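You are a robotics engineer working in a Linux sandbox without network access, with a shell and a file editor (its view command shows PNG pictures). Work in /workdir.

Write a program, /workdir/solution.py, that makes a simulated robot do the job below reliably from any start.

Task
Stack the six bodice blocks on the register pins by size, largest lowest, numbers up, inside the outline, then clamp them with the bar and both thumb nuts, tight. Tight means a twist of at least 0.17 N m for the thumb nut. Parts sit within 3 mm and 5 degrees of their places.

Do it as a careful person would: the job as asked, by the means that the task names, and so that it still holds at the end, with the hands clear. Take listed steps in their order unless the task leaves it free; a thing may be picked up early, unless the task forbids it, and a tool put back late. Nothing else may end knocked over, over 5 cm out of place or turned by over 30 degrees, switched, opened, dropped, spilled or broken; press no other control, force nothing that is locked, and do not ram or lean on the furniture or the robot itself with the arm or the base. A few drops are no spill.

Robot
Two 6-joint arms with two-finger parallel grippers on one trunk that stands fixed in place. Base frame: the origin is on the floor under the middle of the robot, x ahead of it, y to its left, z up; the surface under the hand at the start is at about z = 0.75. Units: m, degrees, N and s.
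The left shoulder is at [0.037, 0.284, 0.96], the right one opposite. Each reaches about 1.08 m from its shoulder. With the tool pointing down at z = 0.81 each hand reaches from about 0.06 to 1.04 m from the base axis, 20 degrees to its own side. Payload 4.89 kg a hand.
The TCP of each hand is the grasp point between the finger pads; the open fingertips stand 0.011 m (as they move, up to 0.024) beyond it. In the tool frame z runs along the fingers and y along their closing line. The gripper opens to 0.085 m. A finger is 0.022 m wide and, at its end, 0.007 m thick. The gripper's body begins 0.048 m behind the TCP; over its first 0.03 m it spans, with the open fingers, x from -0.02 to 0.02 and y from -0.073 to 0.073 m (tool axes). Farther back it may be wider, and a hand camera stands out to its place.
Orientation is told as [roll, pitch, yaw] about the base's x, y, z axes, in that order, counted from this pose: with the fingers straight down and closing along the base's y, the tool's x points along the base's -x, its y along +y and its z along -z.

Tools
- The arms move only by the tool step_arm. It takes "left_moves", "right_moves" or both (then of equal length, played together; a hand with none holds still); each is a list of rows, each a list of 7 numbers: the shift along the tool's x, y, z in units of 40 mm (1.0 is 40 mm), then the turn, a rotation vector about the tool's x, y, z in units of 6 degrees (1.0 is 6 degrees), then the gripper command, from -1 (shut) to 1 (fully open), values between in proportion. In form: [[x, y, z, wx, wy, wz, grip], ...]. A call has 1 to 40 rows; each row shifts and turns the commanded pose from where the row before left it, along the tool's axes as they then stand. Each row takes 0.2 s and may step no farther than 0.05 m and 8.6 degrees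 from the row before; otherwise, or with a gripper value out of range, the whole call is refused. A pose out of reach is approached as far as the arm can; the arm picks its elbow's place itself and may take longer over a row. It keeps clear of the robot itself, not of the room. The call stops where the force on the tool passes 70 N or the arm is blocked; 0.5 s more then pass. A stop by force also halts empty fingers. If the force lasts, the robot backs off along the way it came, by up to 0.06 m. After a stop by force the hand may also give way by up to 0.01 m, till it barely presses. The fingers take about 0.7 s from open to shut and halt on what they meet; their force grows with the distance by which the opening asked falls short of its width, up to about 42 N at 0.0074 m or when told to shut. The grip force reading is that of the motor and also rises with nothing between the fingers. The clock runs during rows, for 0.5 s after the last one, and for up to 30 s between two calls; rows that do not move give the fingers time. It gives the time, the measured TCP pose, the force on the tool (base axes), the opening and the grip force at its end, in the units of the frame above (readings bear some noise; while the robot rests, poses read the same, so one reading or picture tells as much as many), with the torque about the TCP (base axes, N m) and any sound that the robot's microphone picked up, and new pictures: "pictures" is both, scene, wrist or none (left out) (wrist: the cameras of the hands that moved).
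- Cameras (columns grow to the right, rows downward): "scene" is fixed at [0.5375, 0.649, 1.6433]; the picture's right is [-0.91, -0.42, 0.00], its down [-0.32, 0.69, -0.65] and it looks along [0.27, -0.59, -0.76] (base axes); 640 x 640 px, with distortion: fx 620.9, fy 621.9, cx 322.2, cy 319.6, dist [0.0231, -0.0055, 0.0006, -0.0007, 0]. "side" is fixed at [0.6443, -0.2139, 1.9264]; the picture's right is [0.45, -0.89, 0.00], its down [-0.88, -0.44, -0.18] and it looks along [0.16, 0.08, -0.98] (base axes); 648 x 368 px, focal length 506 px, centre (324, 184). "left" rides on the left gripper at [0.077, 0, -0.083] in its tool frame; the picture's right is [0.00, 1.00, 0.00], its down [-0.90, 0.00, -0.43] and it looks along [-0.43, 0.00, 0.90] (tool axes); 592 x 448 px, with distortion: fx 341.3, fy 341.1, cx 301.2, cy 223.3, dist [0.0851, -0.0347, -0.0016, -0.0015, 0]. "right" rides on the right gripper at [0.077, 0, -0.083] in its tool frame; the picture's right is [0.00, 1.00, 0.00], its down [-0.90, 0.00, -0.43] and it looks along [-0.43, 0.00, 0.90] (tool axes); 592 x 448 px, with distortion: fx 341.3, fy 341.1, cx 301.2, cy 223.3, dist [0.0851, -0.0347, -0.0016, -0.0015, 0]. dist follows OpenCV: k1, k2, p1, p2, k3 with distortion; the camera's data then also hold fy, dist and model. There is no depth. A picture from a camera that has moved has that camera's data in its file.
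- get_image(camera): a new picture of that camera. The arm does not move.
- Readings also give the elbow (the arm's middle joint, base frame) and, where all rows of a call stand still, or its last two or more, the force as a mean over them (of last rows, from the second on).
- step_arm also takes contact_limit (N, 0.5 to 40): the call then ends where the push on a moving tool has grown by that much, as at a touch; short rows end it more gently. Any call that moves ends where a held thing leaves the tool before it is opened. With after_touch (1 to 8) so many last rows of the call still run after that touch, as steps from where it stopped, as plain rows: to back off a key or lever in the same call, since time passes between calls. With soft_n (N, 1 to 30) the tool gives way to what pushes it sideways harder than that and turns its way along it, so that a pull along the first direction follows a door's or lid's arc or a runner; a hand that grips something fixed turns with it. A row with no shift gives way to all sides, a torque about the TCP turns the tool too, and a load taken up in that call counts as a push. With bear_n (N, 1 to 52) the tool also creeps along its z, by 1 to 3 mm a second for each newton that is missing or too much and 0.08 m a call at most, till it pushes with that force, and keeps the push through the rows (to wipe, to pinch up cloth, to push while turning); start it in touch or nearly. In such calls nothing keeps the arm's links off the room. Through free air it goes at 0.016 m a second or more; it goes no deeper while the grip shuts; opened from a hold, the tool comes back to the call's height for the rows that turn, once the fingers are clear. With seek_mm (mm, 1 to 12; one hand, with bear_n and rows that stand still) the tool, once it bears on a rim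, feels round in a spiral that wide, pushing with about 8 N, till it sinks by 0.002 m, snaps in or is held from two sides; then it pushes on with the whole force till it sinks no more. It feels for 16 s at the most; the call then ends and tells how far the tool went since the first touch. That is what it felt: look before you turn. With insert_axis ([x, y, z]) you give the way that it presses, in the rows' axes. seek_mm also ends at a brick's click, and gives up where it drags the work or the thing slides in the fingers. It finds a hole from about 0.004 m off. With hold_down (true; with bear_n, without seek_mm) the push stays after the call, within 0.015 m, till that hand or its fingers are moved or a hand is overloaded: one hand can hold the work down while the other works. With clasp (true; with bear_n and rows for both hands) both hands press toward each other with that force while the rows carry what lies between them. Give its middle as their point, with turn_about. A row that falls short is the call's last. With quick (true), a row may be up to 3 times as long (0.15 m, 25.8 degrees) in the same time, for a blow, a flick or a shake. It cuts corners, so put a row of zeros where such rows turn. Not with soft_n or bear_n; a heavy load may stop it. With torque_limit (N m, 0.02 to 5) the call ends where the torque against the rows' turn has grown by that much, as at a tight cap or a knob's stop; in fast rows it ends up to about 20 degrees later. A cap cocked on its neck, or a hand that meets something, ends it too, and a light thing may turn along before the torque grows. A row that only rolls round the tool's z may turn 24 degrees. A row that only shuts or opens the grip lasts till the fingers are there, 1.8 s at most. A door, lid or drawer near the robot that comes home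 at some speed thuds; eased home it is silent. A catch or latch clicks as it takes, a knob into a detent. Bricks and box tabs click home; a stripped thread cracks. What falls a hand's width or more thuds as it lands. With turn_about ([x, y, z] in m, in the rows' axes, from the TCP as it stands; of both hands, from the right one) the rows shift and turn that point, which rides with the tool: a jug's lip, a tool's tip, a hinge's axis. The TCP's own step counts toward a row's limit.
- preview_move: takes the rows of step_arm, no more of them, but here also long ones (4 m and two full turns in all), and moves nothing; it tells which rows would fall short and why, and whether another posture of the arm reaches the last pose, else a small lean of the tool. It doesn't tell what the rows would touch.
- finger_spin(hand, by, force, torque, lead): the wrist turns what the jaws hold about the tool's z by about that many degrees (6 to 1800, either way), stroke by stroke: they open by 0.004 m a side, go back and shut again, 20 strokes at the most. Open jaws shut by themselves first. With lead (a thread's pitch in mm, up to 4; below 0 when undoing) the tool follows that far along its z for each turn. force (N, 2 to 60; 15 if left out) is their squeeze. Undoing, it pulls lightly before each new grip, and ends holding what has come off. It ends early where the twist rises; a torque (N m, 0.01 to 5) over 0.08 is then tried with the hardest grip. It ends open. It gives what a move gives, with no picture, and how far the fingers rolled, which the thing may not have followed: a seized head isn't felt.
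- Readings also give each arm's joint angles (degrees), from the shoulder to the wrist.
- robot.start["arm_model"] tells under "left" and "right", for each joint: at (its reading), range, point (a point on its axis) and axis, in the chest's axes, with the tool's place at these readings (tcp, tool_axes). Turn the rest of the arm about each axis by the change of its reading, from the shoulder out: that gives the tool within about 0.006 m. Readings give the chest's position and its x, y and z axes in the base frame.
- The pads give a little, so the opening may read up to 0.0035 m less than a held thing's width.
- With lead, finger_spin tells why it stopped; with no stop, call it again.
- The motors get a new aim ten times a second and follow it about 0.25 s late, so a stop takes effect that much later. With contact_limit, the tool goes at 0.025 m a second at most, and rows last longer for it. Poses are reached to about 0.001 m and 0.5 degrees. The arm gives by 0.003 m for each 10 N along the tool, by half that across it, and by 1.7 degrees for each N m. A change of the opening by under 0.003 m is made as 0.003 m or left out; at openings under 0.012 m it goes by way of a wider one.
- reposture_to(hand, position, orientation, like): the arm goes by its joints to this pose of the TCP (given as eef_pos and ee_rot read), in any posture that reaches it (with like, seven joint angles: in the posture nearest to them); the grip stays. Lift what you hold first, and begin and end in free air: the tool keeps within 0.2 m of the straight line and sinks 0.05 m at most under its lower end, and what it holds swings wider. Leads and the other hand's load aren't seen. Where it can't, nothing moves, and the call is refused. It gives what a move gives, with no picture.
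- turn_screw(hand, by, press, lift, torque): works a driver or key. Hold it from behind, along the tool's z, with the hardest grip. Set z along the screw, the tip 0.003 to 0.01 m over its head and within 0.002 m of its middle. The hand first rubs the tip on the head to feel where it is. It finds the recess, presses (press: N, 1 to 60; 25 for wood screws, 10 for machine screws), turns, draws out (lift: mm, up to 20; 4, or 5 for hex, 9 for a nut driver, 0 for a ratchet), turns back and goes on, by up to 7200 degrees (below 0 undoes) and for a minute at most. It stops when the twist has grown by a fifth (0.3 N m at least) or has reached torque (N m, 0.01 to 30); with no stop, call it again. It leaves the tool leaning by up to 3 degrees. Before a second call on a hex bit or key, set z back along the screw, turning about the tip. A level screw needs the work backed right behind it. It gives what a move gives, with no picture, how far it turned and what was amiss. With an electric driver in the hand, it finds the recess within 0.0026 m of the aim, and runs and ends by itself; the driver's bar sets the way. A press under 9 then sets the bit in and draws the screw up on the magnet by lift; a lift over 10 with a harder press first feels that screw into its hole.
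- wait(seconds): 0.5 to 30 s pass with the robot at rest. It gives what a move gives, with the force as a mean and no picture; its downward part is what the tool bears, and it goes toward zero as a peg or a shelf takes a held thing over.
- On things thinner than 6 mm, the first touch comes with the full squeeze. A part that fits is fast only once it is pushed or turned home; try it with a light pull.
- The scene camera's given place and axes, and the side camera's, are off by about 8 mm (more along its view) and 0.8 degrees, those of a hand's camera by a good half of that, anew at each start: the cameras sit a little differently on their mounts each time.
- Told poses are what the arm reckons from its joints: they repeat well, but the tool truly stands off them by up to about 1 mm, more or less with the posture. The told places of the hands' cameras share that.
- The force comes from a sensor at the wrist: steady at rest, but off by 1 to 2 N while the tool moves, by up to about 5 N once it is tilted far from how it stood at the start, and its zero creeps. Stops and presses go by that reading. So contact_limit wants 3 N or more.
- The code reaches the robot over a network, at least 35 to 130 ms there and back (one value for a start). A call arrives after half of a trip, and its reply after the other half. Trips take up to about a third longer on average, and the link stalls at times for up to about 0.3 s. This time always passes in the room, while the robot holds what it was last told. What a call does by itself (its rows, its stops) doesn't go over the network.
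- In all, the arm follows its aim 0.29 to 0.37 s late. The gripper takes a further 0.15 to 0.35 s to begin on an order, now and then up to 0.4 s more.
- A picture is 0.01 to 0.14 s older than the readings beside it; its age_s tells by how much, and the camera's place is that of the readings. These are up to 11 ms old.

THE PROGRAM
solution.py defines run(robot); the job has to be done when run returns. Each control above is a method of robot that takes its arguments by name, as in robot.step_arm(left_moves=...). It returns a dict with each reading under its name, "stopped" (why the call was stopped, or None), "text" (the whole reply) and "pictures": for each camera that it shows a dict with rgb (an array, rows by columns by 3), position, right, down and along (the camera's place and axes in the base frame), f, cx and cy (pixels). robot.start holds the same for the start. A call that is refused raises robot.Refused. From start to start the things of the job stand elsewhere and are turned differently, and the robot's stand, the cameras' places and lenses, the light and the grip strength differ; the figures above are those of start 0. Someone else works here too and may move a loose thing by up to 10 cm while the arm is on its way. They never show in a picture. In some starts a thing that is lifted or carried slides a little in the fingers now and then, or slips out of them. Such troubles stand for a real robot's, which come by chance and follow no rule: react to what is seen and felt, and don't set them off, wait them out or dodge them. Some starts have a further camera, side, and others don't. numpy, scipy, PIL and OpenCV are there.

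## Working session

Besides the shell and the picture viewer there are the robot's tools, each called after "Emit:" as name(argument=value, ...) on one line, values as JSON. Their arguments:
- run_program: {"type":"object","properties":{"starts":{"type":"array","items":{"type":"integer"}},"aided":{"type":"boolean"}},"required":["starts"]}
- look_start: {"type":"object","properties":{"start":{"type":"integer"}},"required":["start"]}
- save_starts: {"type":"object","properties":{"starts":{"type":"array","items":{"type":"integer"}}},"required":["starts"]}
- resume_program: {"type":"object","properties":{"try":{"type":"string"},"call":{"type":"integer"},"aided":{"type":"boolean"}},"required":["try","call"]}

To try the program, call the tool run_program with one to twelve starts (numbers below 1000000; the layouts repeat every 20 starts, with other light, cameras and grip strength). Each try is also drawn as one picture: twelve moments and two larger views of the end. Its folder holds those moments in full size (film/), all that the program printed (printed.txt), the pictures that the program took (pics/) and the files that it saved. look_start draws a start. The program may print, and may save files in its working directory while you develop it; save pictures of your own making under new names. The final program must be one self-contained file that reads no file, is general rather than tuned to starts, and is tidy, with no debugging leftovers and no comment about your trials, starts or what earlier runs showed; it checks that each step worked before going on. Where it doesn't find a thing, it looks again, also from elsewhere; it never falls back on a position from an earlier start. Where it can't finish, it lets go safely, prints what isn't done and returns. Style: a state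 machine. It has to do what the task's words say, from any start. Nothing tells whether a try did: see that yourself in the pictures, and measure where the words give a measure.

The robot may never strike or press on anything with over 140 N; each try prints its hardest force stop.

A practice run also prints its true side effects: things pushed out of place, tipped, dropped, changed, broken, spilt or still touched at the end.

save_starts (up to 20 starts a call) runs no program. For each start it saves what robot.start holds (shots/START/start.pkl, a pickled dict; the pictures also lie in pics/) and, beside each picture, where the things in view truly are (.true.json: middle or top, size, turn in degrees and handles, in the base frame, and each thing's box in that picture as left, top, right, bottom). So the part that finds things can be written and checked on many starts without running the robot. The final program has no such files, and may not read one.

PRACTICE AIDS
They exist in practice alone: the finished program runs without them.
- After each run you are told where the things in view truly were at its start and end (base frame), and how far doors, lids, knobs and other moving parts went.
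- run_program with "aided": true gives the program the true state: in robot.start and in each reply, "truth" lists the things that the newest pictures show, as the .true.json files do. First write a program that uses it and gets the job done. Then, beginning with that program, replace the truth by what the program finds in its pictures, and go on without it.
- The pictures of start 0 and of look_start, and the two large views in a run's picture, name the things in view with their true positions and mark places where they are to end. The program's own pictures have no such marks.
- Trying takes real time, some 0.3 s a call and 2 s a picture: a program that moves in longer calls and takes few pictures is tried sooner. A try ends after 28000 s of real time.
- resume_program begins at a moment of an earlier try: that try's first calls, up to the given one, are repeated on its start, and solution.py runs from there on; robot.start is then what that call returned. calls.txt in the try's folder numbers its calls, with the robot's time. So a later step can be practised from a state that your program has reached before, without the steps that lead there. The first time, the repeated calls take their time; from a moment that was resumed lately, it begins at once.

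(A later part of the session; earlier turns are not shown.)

```bash
cd /workdir; cat dev/p3_arm.py dev/p4_scene.py
```

```text
# ---------------------------------------------------------------------------------------------
# Moving
# ---------------------------------------------------------------------------------------------

Joints = namedtuple("Joints", "heading elbow roll wrist_height")


class Setback(Exception):
    """A step did not go as it should have."""


class Arm:
    """One arm with its gripper and camera. aim is the commanded pose of the tool, tool the measured one."""
    SAFE_Z = TABLE_Z + 135 * MM
    MAX_LEAN = 56
    UPPER_ARM, FOREARM, SIDE_STEP, WRIST, HAND = 0.425, 0.3922, 0.1337, 0.0997, 0.2421

    def __init__(self, robot, side):
        self.robot, self.side = robot, side
        self.sign = 1 if side == "left" else -1
        self.root = np.add(robot.start["chest position"], robot.start["arm_model"][side]["point"][0])
        self.note(robot.start)
        self.aim, self.jaw = self.tool, FULL_OPENING
        self.mount = told_mount(robot.start["pictures"][side], self.tool)

    def note(self, reply):
        self.reply = reply
        self.tool = tool_pose(reply[f"{self.side}_eef_pos"], reply[f"{self.side}_ee_rot"])
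        self.opening = reply[f"{self.side}_width"]

    def joints(self, T):
        """The heading of the arm, the bend of its elbow, and the roll and height of its wrist at a tool pose."""
        wrist = T[:3, 3] - self.HAND * T[:3, 2] - self.root
        offset = np.arcsin(min(1.0, self.SIDE_STEP / np.hypot(*wrist[:2])))
        heading = np.arctan2(wrist[1], wrist[0]) + self.sign * offset
        ahead = np.array([np.cos(heading), np.sin(heading), 0])
        link = unit(np.cross(T[:3, 2], [-ahead[1], ahead[0], 0]))
        span = wrist - self.WRIST * link
        cosine = ((span @ ahead) ** 2 + span[2] ** 2 - self.UPPER_ARM ** 2 - self.FOREARM ** 2) \
            / (2 * self.UPPER_ARM * self.FOREARM)
        angles = [heading, np.arccos(np.clip(cosine, -1, 1)), np.arctan2(-T[:3, 1] @ link, -T[:3, 0] @ link)]
        return Joints(*np.degrees(angles), self.root[2] + span[2])

    def strain(self, *poses):
        """How awkward the worst of these tool poses is: 0 when easy, infinite when out of reach."""
        _, elbows, rolls, heights = np.array([self.joints(T) for T in poses]).T
        if elbows.min() < 14 or abs(rolls).max() > 167 or heights.min() < TABLE_Z + 0.1:
            return np.inf
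        return 0.4 * max(0, 35 - elbows.min()) + abs(rolls).max() / 30

    def can_work_at(self, T):
        return lean_of(T) < self.MAX_LEAN and self.strain(T, backed(T, 0.035)) < np.inf

    def within_reach(self, T):
        """T drawn in toward the shoulder until the arm reaches it."""
        for _ in range(60):
            if self.joints(T).elbow >= 14:
                break
            T = shifted(T, 5 * MM * unit((self.root - T[:3, 3]) * [1, 1, 0]))
        return T

    def heading_to(self, place):
        return self.joints(tool_pose(place, (0, 0, 0))).heading

    def vantage(self, target, roll=0, pitch=0, turn=0, away=0.24):
        """A tool pose from which the camera looks at the target, pitched forward as far as reach demands."""
        for lean in range(0, 31, 5):
            T = pose(target, (0, 0, self.heading_to(target))) @ pose(rpy=(0, -lean, 0)) \
                @ tool_pose((0, 0, 0), (roll, pitch, turn))
            T = raised(T @ pose(-self.mount[:3, 3] - away * self.mount[:3, 2]), self.SAFE_Z)
            if self.joints(T).elbow >= 20:
                break
        return self.within_reach(T)

    def coordinates(self, T):
        """A tool pose as position, lean (a level rotation vector) and yaw, the way the wrist is wound."""
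        up = -T[:3, 2]
        lean = unit(np.cross(UP, up)) * np.arccos(np.clip(up[2], -1, 1))
        yaw = yaw_of(nudged(T, np.r_[0, 0, 0, -lean]) @ TOOL_DOWN)
        heading, _, roll, _ = self.joints(T)
        return np.r_[T[:3, 3], np.degrees(lean[:2]), heading + roll + wrap(yaw - heading - roll)]

    def rows(self, goal, step):
        first, last = self.coordinates(self.aim), self.coordinates(goal)
        count = max(1, np.linalg.norm((last - first)[:3]) / step, np.linalg.norm((last - first)[3:]) / 7.5)
        path = [nudged(tool_pose(c[:3], (0, 0, c[5])), np.r_[0, 0, 0, np.radians(c[3:5]), 0])
                for c in np.linspace(first, last, int(np.ceil(count)) + 1)]
        return [difference(inv(A) @ B, np.eye(4)) for A, B in zip(path, path[1:])]

    def send(self, changes, **options):
        """Plays small changes of pose as rows. Tells why they were stopped, or None."""
        grip = float(np.clip(2 * self.jaw / FULL_OPENING - 1, -1, 1))
        rows = [[*(c[:3] / 0.04).tolist(), *(np.degrees(c[3:]) / 6).tolist(), grip] for c in changes]
        while rows:
            batch, rows = rows[:40], rows[40:]
            self.note(self.robot.step_arm(**{f"{self.side}_moves": batch}, **options))
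            if self.reply["stopped"]:
                self.sync()
                break
        return self.reply["stopped"]

    def move(self, goal, step=0.04, rest=0, **options):
        """Goes straight to the goal. Tells why it was stopped on the way, or None."""
        stopped = self.send(self.rows(goal, step) + [np.zeros(6)] * rest, **options)
        if not stopped:
            self.aim = goal
        return stopped

    def go(self, goal, step=0.04, rest=0, **options):
        """Goes straight to the goal through free air."""
        stopped = self.move(goal, step, rest, **options)
        metres, degrees = distance(self.tool, goal)
        if stopped or metres > 8 * MM or degrees > 5:
            self.sync()
            raise Setback(f"the {self.side} arm did not get there: {stopped or 'it fell short'}")

    def sync(self):
        """Counts further moves from where the tool stands, which takes out the error that it has there."""
        self.aim = self.tool

    def rise(self):
        if self.aim[2, 3] < self.SAFE_Z - 2 * MM:
            self.go(shifted(self.aim, UP * min(0.02, self.SAFE_Z - self.aim[2, 3])), step=0.01)
        if self.aim[2, 3] < self.SAFE_Z - 2 * MM:
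            self.go(self.within_reach(raised(self.aim, self.SAFE_Z)), step=0.02)

    def travel(self, goal, **options):
        """Goes to the goal over the top of everything."""
        self.rise()
        if goal[2, 3] < self.SAFE_Z - 2 * MM:
            self.go(self.within_reach(raised(goal, self.SAFE_Z)))
            options.update(step=0.01, contact_limit=10)
        self.go(goal, **options)

    def view(self):
        return View(self.reply["pictures"][self.side], self.tool, self.opening, self.mount)

    def look(self, goal):
        self.travel(goal, rest=2, pictures="wrist")
        return self.view()

    def set_jaw(self, opening):
        if opening != self.jaw:
            self.jaw = opening
            self.send([np.zeros(6)] * 2)

    def seek(self, force):
        """Feels round with what the fingers hold until it sinks onto the pins. Tells whether it did."""
        down = -UP @ self.tool[:3, :3]
        stopped = self.send([np.zeros(6)] * 3, bear_n=force, seek_mm=3.5, insert_axis=down.tolist())
        self.sync()
        return "it sank" in (stopped or "")

    def pull_up(self, length):
        """Lifts what the fingers hold, with little force. Tells whether it came."""
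        return not self.move(shifted(self.aim, length * UP), step=3 * MM, contact_limit=12)

    def spin(self, degrees, torque, lead):
        """Screws what is between the fingers down, by this angle at most. Tells whether it took the torque."""
        self.note(self.robot.finger_spin(hand=self.side, by=degrees, torque=torque, lead=lead / MM))
        self.sync()
        self.jaw = self.opening
        return "torque asked for" in (self.reply["stopped"] or "")

    def park(self):
        spot = tool_pose(self.root + [0.42, 0.08 * self.sign, 0.1], (0, 0, 0))
        if gap(self.aim, spot) > 0.01:
            self.travel(raised(self.within_reach(raised(self.aim, self.SAFE_Z + 0.06)), self.SAFE_Z))
            self.travel(spot)


# ---------------------------------------------------------------------------------------------
# Knowing
# ---------------------------------------------------------------------------------------------

class Scene:
    """Where the parts are, where the flat ones lay at first, and which are in their places."""

    def __init__(self):
        self.where, self.homes, self.placed = {}, {}, []

    def seat(self, part):
        """Where a part belongs in the end."""
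        if part in LAYERS:
            return self.where[PLATE] @ pose(seat_height(part) * UP)
        return self.where[PLATE] @ pose(PINS[part.pin] + (seat_height(BAR) + part.thickness) * UP)

    def berth(self, part):
        """Where the hand lets go of a part: a layer in its seat, a nut on the start of its thread."""
        if part in LAYERS:
            return self.seat(part)
        return self.where[PLATE] @ pose(PINS[part.pin] + (PIN_HEIGHT - part.entry + part.thickness) * UP)

    def above_pins(self, part, T, by=6 * MM):
        return raised(T, self.where[PLATE][2, 3] + PIN_HEIGHT + part.thickness + by)

    def height_on_pins(self, part, T):
        """How far above its seat a part at T is. None if it is not on its pins at all."""
        seat = self.seat(part)
        holes, pins = (apply(P, PINS if part in LAYERS else [[0, 0, 0]]) for P in (T, seat))
        turns = (pins, pins[::-1]) if part is BAR else (pins,)
        astray = min(np.linalg.norm((holes - pins)[:, :2], axis=1).max() for pins in turns)
        sunk = holes[:, 2].max() < self.above_pins(part, seat, -2 * MM)[2, 3]
        return holes[:, 2].max() - seat[2, 3] if astray < 3 * MM and sunk and tilt_of(T) < 15 else None

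    def things(self, *but):
        return [(part, T) for part, T in self.where.items() if part not in but]

    def battens(self):
        return [(batten, shifted(home, -part.thickness * UP))
                for part, home in self.homes.items() for batten in part.battens]

    def loose(self, parts):
        return [part for part in parts if part not in self.placed]

    def move_plate(self, T):
        """Notes the plate's pose; what is on it goes along."""
        shift = T @ inv(self.where.get(PLATE, T))
        self.where[PLATE] = T
        for part in self.placed:
            self.where[part] = shift @ self.where[part]

    def note_parts(self, views):
        """Notes the plate and all loose parts that these views of the table show."""
        found = search([PLATE] + self.loose(LAYERS), views)
        if PLATE in found:
            self.move_plate(found.pop(PLATE))
        self.where.update(found)
        for part, T in found.items():
            self.homes.setdefault(part, pose([*T[:2, 3], part.usual_z], (0, 0, yaw_of(T))))
        others = self.things(PLATE, *self.loose(NUTS))
        spots = np.array([spot for view in views for spot, _ in brass_spots(view, others)])
        for nut in self.loose(NUTS):
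            if len(spots):
                near = np.linalg.norm(spots[:, None] - spots, axis=2) < 0.018
                crowd = near[np.argmax(near.sum(axis=1))]
                self.where[nut] = pose(np.median(spots[crowd], axis=0) - nut.middle)
                spots = spots[~crowd]

    def note_plate(self, views, taken=()):
        """Notes the plate's pose, even if it has been moved. taken are the parts that may be on its pins."""
        on_pins = [*self.placed, *taken]
        model = Plate(bool(on_pins), [nut.pin for nut in NUTS if nut not in on_pins])
        last = levelled(self.where[PLATE])
        found = fit(model, last, views, (5, 2, 0.02))
        if not found.sure:
            guess = search([PLATE], views, near=last[:3, 3]).get(PLATE, last)
            found = fit(model, levelled(guess), views, (5, 2, 0.02))
        if found.sure:
            self.move_plate(found.pose)
        return found.sure

    def recognise(self, part, views):
        """Notes a loose part's pose, however it lies, if these views show it near its last place."""
        found = (self.find_nut if part in NUTS else self.find_layer)(part, views)
        if found:
            self.where[part] = found.pose
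        return bool(found)

    def find_nut(self, nut, views):
        others = self.things(PLATE, *self.loose(NUTS))
        spots = [spot for view in views for spot, _ in brass_spots(view, others)]
        if not spots:
            return None
        found = fit_nut(min(spots, key=lambda s: np.linalg.norm(s - centre(nut, self.where[nut]))), views, others)
        return found if found and found.support > 0.45 else None

    def find_layer(self, part, views):
        def right(found):
            return found.sure and found.score > 0.58 and all(colour_fits(part, found.pose, view) for view in views)

        last = self.where[part]
        found = fit(part, last, views, (5, 5, 5))
        if right(found):
            return found
        starts = [T for view in views for T in guesses(part, view, part.usual_z, 2, near=last[:3, 3])]
        starts = sorted((fit(part, T, views, (8, 8, 10), polish=False) for T in starts), key=lambda f: -f.score)
        for start in [f for f in starts if colour_fits(part, f.pose, views[0])][:3]:
            tips = itertools.product((-20, 0, 20), (-90, -45, 0, 45, 90) if part is BAR else (-20, 0, 20))
            tipped = [levelled(start.pose) @ pose(part.middle, (*tip, 0)) @ pose(-part.middle) for tip in tips]
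            found = best_fit(part, [start.pose] + tipped, views, (8, 8, 10))
            if right(found):
                return found
        return None


# ---------------------------------------------------------------------------------------------
# Planning
# ---------------------------------------------------------------------------------------------

# rest is where to set the part down for a better grip, or None if it can go straight to the pins.
Plan = namedtuple("Plan", "arm grip rest")


@functools.lru_cache(maxsize=None)
def grip_table(part):
    """A part's grips, with their costs and tool poses as arrays."""
    grips = list(part.grips())
    return grips, np.array([grip.cost for grip in grips]), np.array([grip.tool for grip in grips])


class Planner:
    """Chooses how to take one part and how to bring it to the pins."""

    def __init__(self, scene, part, arms):
        """arms lists the working arm first."""
        self.scene, self.part, self.arms = scene, part, arms
        self.table = Relief(scene.where[PLATE][:3, 3], 0.6, scene.things(part) + scene.battens())
        self.rests = np.reshape(self.layer_rests() if part in LAYERS else self.nut_rests(), (-1, 4, 4))

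    def layer_rests(self):
        """Poses in which the part can be set down on free battens."""
        part, scene = self.part, self.scene
        homes = [(layer, scene.homes[layer]) for layer in [part] + scene.placed if layer in scene.homes]
        return [home @ pose(layer.middle * [1, 1, 0], (0, 0, turn)) @ pose(-part.middle * [1, 1, 0])
                for layer, home in homes for turn in (0, 18, -18, 180, 162, 198)]

    def nut_rests(self):
        """Poses in which the part can be set down on the board between the battens, upright or on its side."""
        part, scene = self.part, self.scene
        middles = [centre(block, scene.homes[block]) for block in BLOCKS if block in scene.homes]
        spots = [(a + b) / 2 for a, b in itertools.combinations(middles, 2) if 0.08 < np.linalg.norm(a - b) < 0.11]
        spots = [s for s in spots if all(np.linalg.norm(s - T[:3, 3]) > 0.07 for _, T in scene.things(part))]
        spots.sort(key=lambda spot: np.linalg.norm(spot - scene.where[part][:3, 3]))
        turns = range(0, 360, 15)
        upright = [pose([*spot[:2], BOARD_Z + part.thickness], (0, 0, turn)) for spot in spots for turn in turns]
        lying = [pose([*spot[:2], BOARD_Z + part.width / 2], (0, 90, turn)) @ pose(-part.middle, (0, 0, spin))
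                 for spot in spots for turn in turns for spin in turns]
        return upright + lying

    def docking(self, arm, grip):
        """The easiest way onto the pins with this grip: (cost, the part's turn in its berth)."""
        part, berth, options = self.part, self.scene.berth(self.part), []
        if lean_of(grip.tool) < arm.MAX_LEAN:
            for angle in range(0, 360, 15) if part in NUTS else (0, 180) if part is BAR else (0,):
                turn = pose(rpy=(0, 0, angle))
                hover = self.scene.above_pins(part, berth @ turn)
                options.append((arm.strain(berth @ turn @ grip.tool, hover @ grip.tool), angle, turn))
        for cost, _, turn in sorted(options):
            hand = apply(berth @ turn @ grip.tool, hand_room(grip.width))
            if cost < np.inf and (part in LAYERS or self.table.clearance(hand) > 2 * MM):
                return cost, turn
        return np.inf, None

    def landings(self, arm, grip):
        """The rests at which this arm can put the part down with this grip, the handiest first. A fingertip
        may touch down a little before the part does."""
        tools, hand = self.rests @ grip.tool, hand_room(grip.width)
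        leans = lean_of(tools)
        awkward = leans + 100 * abs(tools[:, 2, 1])
        for i in sorted(np.flatnonzero(leans < arm.MAX_LEAN), key=lambda i: awkward[i] // 10):
            if arm.can_work_at(tools[i]) and self.table.clearance(apply(tools[i], hand)) > -3 * MM:
                yield self.rests[i]

    def takes(self, T, relief=None):
        """Unobstructed grips on the part at T, the best first, with their costs. Without a relief, only plain ones."""
        grips, costs, tools = grip_table(self.part)
        leans = lean_of(T @ tools)
        usable = (leans < Arm.MAX_LEAN) & (costs < (np.inf if relief else 25 if self.part in LAYERS else 50))
        camera_low = np.maximum(0, -(T @ tools)[:, 2, 0])
        costs = costs + leans ** 2 / 60 + 10 * camera_low
        for i in sorted(np.flatnonzero(usable), key=lambda i: costs[i]):
            if not relief or relief.clearance(apply(T @ tools[i], hand_room(grips[i].width))) > 0.6 * MM:
                yield costs[i], grips[i]

    def direct(self, T, relief=None):
        """The best plan that brings the part from T straight to the pins, or None."""
        least, best = np.inf, None
        for cost, grip in self.takes(T, relief):
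            if cost >= least:
                break
            tool = T @ grip.tool
            for change, arm in enumerate(self.arms):
                total = cost + 2 * change + arm.strain(tool, backed(tool, 0.035))
                total += self.docking(arm, grip)[0] if total < least else 0
                if total < least:
                    least, best = total, Plan(arm, grip, None)
        return best

    def by_rest(self, T, relief):
        """A plan that sets the part down where it can be taken to the pins from, or None."""
        for (_, grip), arm in itertools.product(self.takes(T, relief), self.arms):
            if arm.can_work_at(T @ grip.tool):
                for rest in itertools.islice(self.landings(arm, grip), 30):
                    if self.direct(rest):
                        return Plan(arm, grip, rest)
        return None
```

```bash
cd /workdir; cat dev/p5_job.py
```

```text
# ---------------------------------------------------------------------------------------------
# The job
# ---------------------------------------------------------------------------------------------

class State(Enum):
    SURVEY = auto()
    CHOOSE = auto()
    FIND = auto()
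    PICK = auto()
    ALIGN = auto()
    INSERT = auto()
    SET_DOWN = auto()
    CHECK = auto()
    PRESS = auto()
    TIGHTEN = auto()
    RECOVER = auto()
    FINISH = auto()
    END = auto()


MAX_TRIES = 12                  # of one state for one part
MAX_ALIGNS = 4                  # with one hold on a part
SEATED = 2.5 * MM
SNUG_TORQUE, PROOF_TORQUE, FIRM_TORQUE = 0.12, 0.19, 0.29


class Job:
    """The state machine. Each state is the method of the same name and gives the next state."""

    def __init__(self, robot):
        self.robot = robot
        self.arms = [Arm(robot, side) for side in ("left", "right")]
        self.scene = Scene()
        self.tries, self.proofs = Counter(), Counter()
        self.part = self.planner = self.plan = None
        self.held = self.turn = None    # the part's pose in the tool's frame, and its turn in its berth
        self.taken_at = None            # the tool's pose when it took the part
        self.aligns = 0
        self.bumps = []                 # where the fingers met something on their way to the part

    def run(self):
        state = State.SURVEY
        while state is not State.END:
            self.tries[self.part, state] += 1
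            if self.tries[self.part, state] > MAX_TRIES:
                state = State.FINISH
            try:
                state = getattr(self, state.name.lower())()
            except (Setback, self.robot.Refused) as trouble:
                print(f"{state.name.lower()}: {trouble}")
                state = State.END if state is State.FINISH else State.RECOVER
        undone = [f"the {part.name} is not in place" for part in self.scene.loose(LAYERS + NUTS)]
        undone += [f"the {nut.name} is not tight" for nut in NUTS if not self.proofs[nut]]
        print("Not done: " + "; ".join(undone) if undone else "Done: the stack is clamped and both nuts are tight.")

    # Helpers ---------------------------------------------------------------------------------

    @property
    def arm(self):
        return self.arms[0]

    def take_turn(self, arm):
        """Makes this arm the working one, with the other out of its way."""
        if arm is not self.arm:
            self.arm.park()
            self.arms.reverse()
        arm.rise()
        return arm

    def nearest_arm(self, place):
        def ease(arm):
            reaches = arm.joints(tool_pose(place, (0, 0, 0))).elbow > 25
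            return reaches + 0.08 * (arm is self.arm) - np.linalg.norm(place[:2] - arm.root[:2])

        return max(self.arms, key=ease)

    def sweep(self, arm):
        """Pictures of this arm's half of the table."""
        self.take_turn(arm).set_jaw(FULL_OPENING)
        spots = [(0.62, 0.5), (0.62, 0.32), (0.62, 0.14), (0.84, 0.14), (0.84, 0.32), (0.84, 0.5)]
        if arm.sign < 0:
            spots = [(x, 0.18 - y) for x, y in spots]
        return [arm.look(arm.vantage(np.array([x, y, BOARD_Z]), pitch=12, away=0.32)) for x, y in spots]

    def close_views(self, place, angles, away):
        """Pictures of a place from both sides, and with the tool at these further angles."""
        arm = self.take_turn(self.nearest_arm(place))
        arm.set_jaw(FULL_OPENING)
        return [arm.look(arm.vantage(place, *angle, away)) for angle in [(-22, 5, 0), (22, 5, 0), *angles]]

    def holding(self):
        return self.held is not None and abs(self.arm.opening - self.plan.grip.width) < 6 * MM

    def present_grip(self):
        return self.plan.grip._replace(tool=inv(self.held))

    def check_hold(self):
        if not self.holding():
            raise Setback(f"the {self.part.name} is not in the fingers")

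    def see_held(self, view):
        """Notes how the part lies in the fingers, in which it may have slid."""
        self.check_hold()
        slides = [pose((x * MM, 0, z * MM)) @ nudged(self.held, np.radians([0, 0, 0, 0, turn, 0]))
                  for x in (-10, -5, 0, 5, 10) for z in (-3, 3) for turn in (-20, -10, 0, 10, 20)]
        view.cover([])
        found = best_fit(self.part, [view.tool @ held for held in [self.held] + slides], [view], (3, 3, 8))
        # One picture tells depth poorly, so the last estimate stands unless the picture speaks against it.
        unmoved = fit(self.part, view.tool @ self.held, [view], (0.4, 0.4, 0.5), 3)
        if unmoved.score > found.score - 0.2:
            found = unmoved
        if found.support > 0.45:
            self.held = inv(view.tool) @ found.pose
        return found.support > 0.45

    def see_plate(self, views):
        """Notes the plate's pose from pictures taken with the part in the fingers."""
        for view in views:
            view.cover([(self.part, view.tool @ self.held)])
        return self.scene.note_plate(views)

    def see_on_pins(self):
        """Looks at the part on the pins. Gives its height above its seat, or None if it is not there."""
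        part, scene = self.part, self.scene
        views = self.close_views(scene.berth(part)[:3, 3], [(0, -5, 110), (0, -5, -110)] * (part in NUTS), 0.19)
        if not scene.note_plate(views, [part]):
            scene.note_parts([view for arm in list(self.arms) for view in self.sweep(arm)])
            raise Setback("the register plate is not to be seen")
        seat = scene.seat(part)
        rises = np.arange(0, scene.above_pins(part, seat, 0)[2, 3] - seat[2, 3], 3 * MM)
        found = best_fit(part, [shifted(seat, rise * UP) for rise in rises], views, (2, 3, 4), 5)
        if found.score < 0.45:
            return None
        scene.where[part] = found.pose
        return scene.height_on_pins(part, found.pose)

    def let_go(self):
        arm = self.arm
        self.scene.where[self.part] = arm.tool @ self.held
        self.held = None
        arm.set_jaw(opening_for(self.plan.grip.width))
        arm.go(backed(arm.aim, 0.015), step=5 * MM)
        arm.rise()

    # The states ------------------------------------------------------------------------------

    def survey(self):
        """Calibrates both hand cameras and finds the parts."""
        angles = [(0, 22, 60), (0, 0, 120), (0, -15, 55), (20, 0, 0), (0, 22, -60), (0, 0, -120), (-20, -5, -20)]
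        seen = []
        for arm in self.arms[::-1]:
            level = self.sweep(arm)
            middle = np.array([0.74, 0.09 + 0.2 * arm.sign, BOARD_Z])
            turned = [arm.look(arm.vantage(middle, *angle, away=0.25)) for angle in angles]
            mount = calibrate(level + turned, arm.mount)
            if mount is None:
                raise Setback(f"the {arm.side} camera could not be calibrated")
            arm.mount = mount
            for view in level:
                view.set_mount(mount)
            seen += level
        self.scene.note_parts(seen)
        if PLATE not in self.scene.where:
            raise Setback("the register plate is not to be seen")
        return State.CHOOSE

    def choose(self):
        """Takes up the next thing to be done."""
        for self.part in LAYERS + NUTS:
            if self.part not in self.scene.placed:
                return State.FIND
            if self.part in NUTS and not self.proofs[self.part]:
                return State.TIGHTEN
        # Drawing down the second nut may have eased the first.
        self.part = NUTS[0]
        return State.TIGHTEN if self.proofs[self.part] < 2 else State.FINISH

    def find(self):
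        """Looks at the part from close by, and over the whole table if it is gone, and plans the grip."""
        part, scene = self.part, self.scene
        angles = [(0, -5, 110), (0, -5, -110)] if part in NUTS else [(0, -18, 0)]
        views = self.close_views(centre(part, scene.where[part]), angles, 0.24) if part in scene.where else []
        if not (views and scene.recognise(part, views)):
            scene.note_parts([view for arm in list(self.arms) for view in self.sweep(arm)])
            return State.FIND
        T = scene.where[part]
        if scene.height_on_pins(part, T) is not None and self.tries[part, State.CHECK] < 3:
            return State.CHECK
        ground = np.clip(np.vstack(corners(part, T))[:, 2].min(), TABLE_Z, BOARD_Z)
        relief = Relief(T[:3, 3], 0.2, scene.things(part) + scene.battens(), views, ground, [(part, T)])
        for bump in self.bumps:
            relief.add(bump)
        self.planner = Planner(scene, part, self.arms)
        self.plan = self.planner.direct(T, relief) or self.planner.by_rest(T, relief)
        if not self.plan:
            self.bumps = []
            raise Setback(f"there is no way to take the {part.name}")
        return State.PICK

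    def pick(self):
        """Takes a last look at the part, grips it and lifts it."""
        part, where, (arm, grip, rest) = self.part, self.scene.where, self.plan
        self.take_turn(arm).set_jaw(opening_for(grip.width))
        tool = where[part] @ grip.tool
        views = [arm.look(arm.within_reach(backed(tool, 0.08)))]
        arm.go(backed(tool, 0.03), step=0.01, rest=2, contact_limit=8, pictures="wrist")
        found = fit(part, where[part], views + [arm.view()], (2, 1.5, 1), 5)
        if not found.sure:
            return State.FIND
        where[part] = found.pose
        tool = found.pose @ grip.tool
        arm.sync()
        arm.go(backed(tool, 0.018), step=0.01)
        if arm.move(tool, step=3 * MM, contact_limit=5):
            if distance(arm.tool, tool)[0] > 3.5 * MM:
                self.bumps += [apply(arm.tool, hull[:4]) for hull in finger_hulls(arm.opening)[:2]]
                raise Setback(f"the fingers met something beside the {part.name}")
            arm.go(backed(arm.tool, 1 * MM))
        arm.set_jaw(0)
        self.held, self.taken_at = inv(arm.tool) @ found.pose, arm.tool
        self.aligns, self.bumps = 0, []
        self.check_hold()
        if not arm.pull_up(20 * MM):
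            self.check_hold()
            self.let_go()
            raise Setback(f"the {part.name} is caught on something")
        arm.rise()
        self.check_hold()
        return State.ALIGN if rest is None else State.SET_DOWN

    def align(self):
        """Measures the plate and the part in the fingers, and brings the part just over the pins."""
        part, arm, scene = self.part, self.arm, self.scene
        self.aligns += 1
        self.turn = self.planner.docking(arm, self.present_grip())[1]
        if self.turn is None or self.aligns > MAX_ALIGNS:
            return State.SET_DOWN
        berth = scene.berth(part) @ self.turn
        over = raised(berth @ inv(self.held), arm.SAFE_Z)
        over = tool_pose(over[:3, 3], (0, 0, arm.coordinates(over)[5]))
        views = [arm.look(arm.within_reach(over @ pose((-0.02, side, 0)))) for side in (-0.07, 0.07)]
        if not self.see_held(views[-1]):
            return State.SET_DOWN
        if not self.see_plate(views):
            scene.note_parts(views + [arm.look(arm.vantage(berth[:3, 3], roll, away=0.36)) for roll in (-15, 15)])
            return State.ALIGN
        last_held = self.held
        hover = scene.above_pins(part, scene.berth(part) @ self.turn) @ inv(self.held)
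        if gap(scene.berth(part), berth) > 0.02 or arm.strain(hover) == np.inf:
            return State.ALIGN
        view = arm.look(hover)
        seen = self.see_held(view) and self.see_plate(views + [view])
        metres, degrees = distance(self.held, last_held)
        return State.INSERT if seen and metres < 5 * MM and degrees < 6 else State.ALIGN

    def insert(self):
        """Lowers the part onto the pins, feeling for whether they enter it, and lets go."""
        part, arm, scene = self.part, self.arm, self.scene
        berth = scene.berth(part) @ self.turn

        def tool_at(above):
            return shifted(scene.above_pins(part, berth, 0), above * MM * UP) @ inv(self.held)

        arm.sync()
        arm.go(tool_at(4), step=5 * MM, rest=1)
        miss = (arm.tool @ self.held - berth)[:3, 3] * [1, 1, 0]
        if np.linalg.norm(miss) > 0.5 * MM:
            arm.aim = shifted(arm.aim, 0.7 * miss)
            arm.go(tool_at(3), step=5 * MM, rest=1)
        arm.move(tool_at(-5), step=1 * MM, contact_limit=4)
        self.check_hold()

        def entered():
            return arm.tool[2, 3] < tool_at(-3)[2, 3]

        if not (entered() or arm.seek(10 if part in NUTS else 6) or entered()) and arm.pull_up(12 * MM):
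            arm.sync()
            self.aligns += 1
            return State.ALIGN
        self.check_hold()
        if part in LAYERS:
            home = berth @ inv(self.held)
            tips = apply(home, hand_points(self.plan.grip.width))[:, 2].min()
            height = home[2, 3] + max(0, berth[2, 3] - part.thickness - tips)
            self.slide_to(shifted(arm.aim, UP * min(0, height - arm.aim[2, 3])))
        self.let_go()
        return State.CHECK

    def slide_to(self, home):
        """Lowers a layer along the pins, easing it sideways where it catches on the shoulder of a thread."""
        for aside in np.array([(0, 0, 0), (0, 0.6, 0), (0, -0.6, 0), (0.6, 0, 0), (-0.6, 0, 0)]) * MM:
            self.arm.move(shifted(home, aside), step=3 * MM, contact_limit=16)
            if self.arm.tool[2, 3] - home[2, 3] < 3 * MM:
                return
            self.arm.move(raised(shifted(home, -aside), self.arm.tool[2, 3] + 1 * MM))

    def set_down(self):
        """Puts the part in the fingers down on a free spot, to be taken anew."""
        arm, grip, rest = self.arm, self.present_grip(), self.plan.rest
        if rest is None or not arm.can_work_at(rest @ grip.tool):
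            rest = next(self.planner.landings(arm, grip), None)
        tool = self.taken_at if rest is None else rest @ grip.tool
        arm.travel(arm.within_reach(shifted(tool, 0.025 * UP)))
        arm.move(shifted(tool, -0.012 * UP), step=2 * MM, contact_limit=4)
        self.let_go()
        return State.FIND

    def check(self):
        """Sees whether the part sits where the hand should have left it."""
        height = self.see_on_pins()
        if height is None:
            return State.FIND
        if self.part in LAYERS and height > SEATED:
            return State.PRESS if self.tries[self.part, State.PRESS] < 4 else State.FIND
        self.scene.placed.append(self.part)
        return State.CHOOSE

    def press(self):
        """Pushes a layer that hangs on the pins down, with shut fingers between the pins."""
        arm, seat = self.arm, self.scene.seat(self.part)
        tools = [backed(seat @ tool_pose((0, 0, 0), (0, pitch, turn)), fingertip(0))
                 for pitch in (0, -10, 10) for turn in (90, -90)]
        tool = next((T for T in tools if arm.strain(T, shifted(T, 0.05 * UP)) < np.inf), None)
        if tool is None:
            return State.FIND
        arm.set_jaw(0)
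        arm.travel(raised(tool, self.scene.where[PLATE][2, 3] + PIN_HEIGHT + fingertip(0) + 0.012))
        arm.move(tool, step=3 * MM, contact_limit=12)
        arm.rise()
        return State.CHECK

    def tighten(self):
        """Spins the nut down, draws it firm, and proves that it takes the torque and sits on the bar."""
        nut, scene = self.part, self.scene
        top = scene.where[nut][:3, 3]
        arm = self.take_turn(self.nearest_arm(top))
        arm.set_jaw(opening_for(nut.width))
        tool = backed(tool_pose(top - 9 * MM * UP, (0, 0, arm.heading_to(top))), fingertip(nut.width))
        arm.travel(backed(tool, 0.022), rest=1)
        arm.sync()
        proven = False
        if not arm.move(tool, step=3 * MM, contact_limit=5):
            if any(arm.spin(1000, SNUG_TORQUE, nut.pitch) for _ in range(4)):
                # A weak grip slips before the firm torque, but each stroke still draws the nut on.
                proven = arm.spin(900, FIRM_TORQUE, nut.pitch / 100) or arm.spin(600, PROOF_TORQUE, nut.pitch / 100)
        arm.rise()
        height = self.see_on_pins()
        if height is None:
            scene.placed.remove(nut)
        elif proven and height < 1.5 * MM:
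            self.proofs[nut] += 1
        return State.CHOOSE

    def recover(self):
        """Gets the hand free after a setback and takes up the work again."""
        arm, part = self.arm, self.part
        if self.holding():
            arm.rise()
            return State.ALIGN
        if self.held is not None:
            self.scene.where[part] = levelled(arm.tool @ self.held)
            self.scene.where[part][2, 3] = part.usual_z
            self.held = None
        arm.rise()
        return State.CHOOSE if PLATE in self.scene.where else State.SURVEY

    def finish(self):
        """Lets go of anything held and clears the hands."""
        if self.holding():
            self.set_down()
        self.arm.park()
        return State.END


def run(robot):
    Job(robot).run()
```

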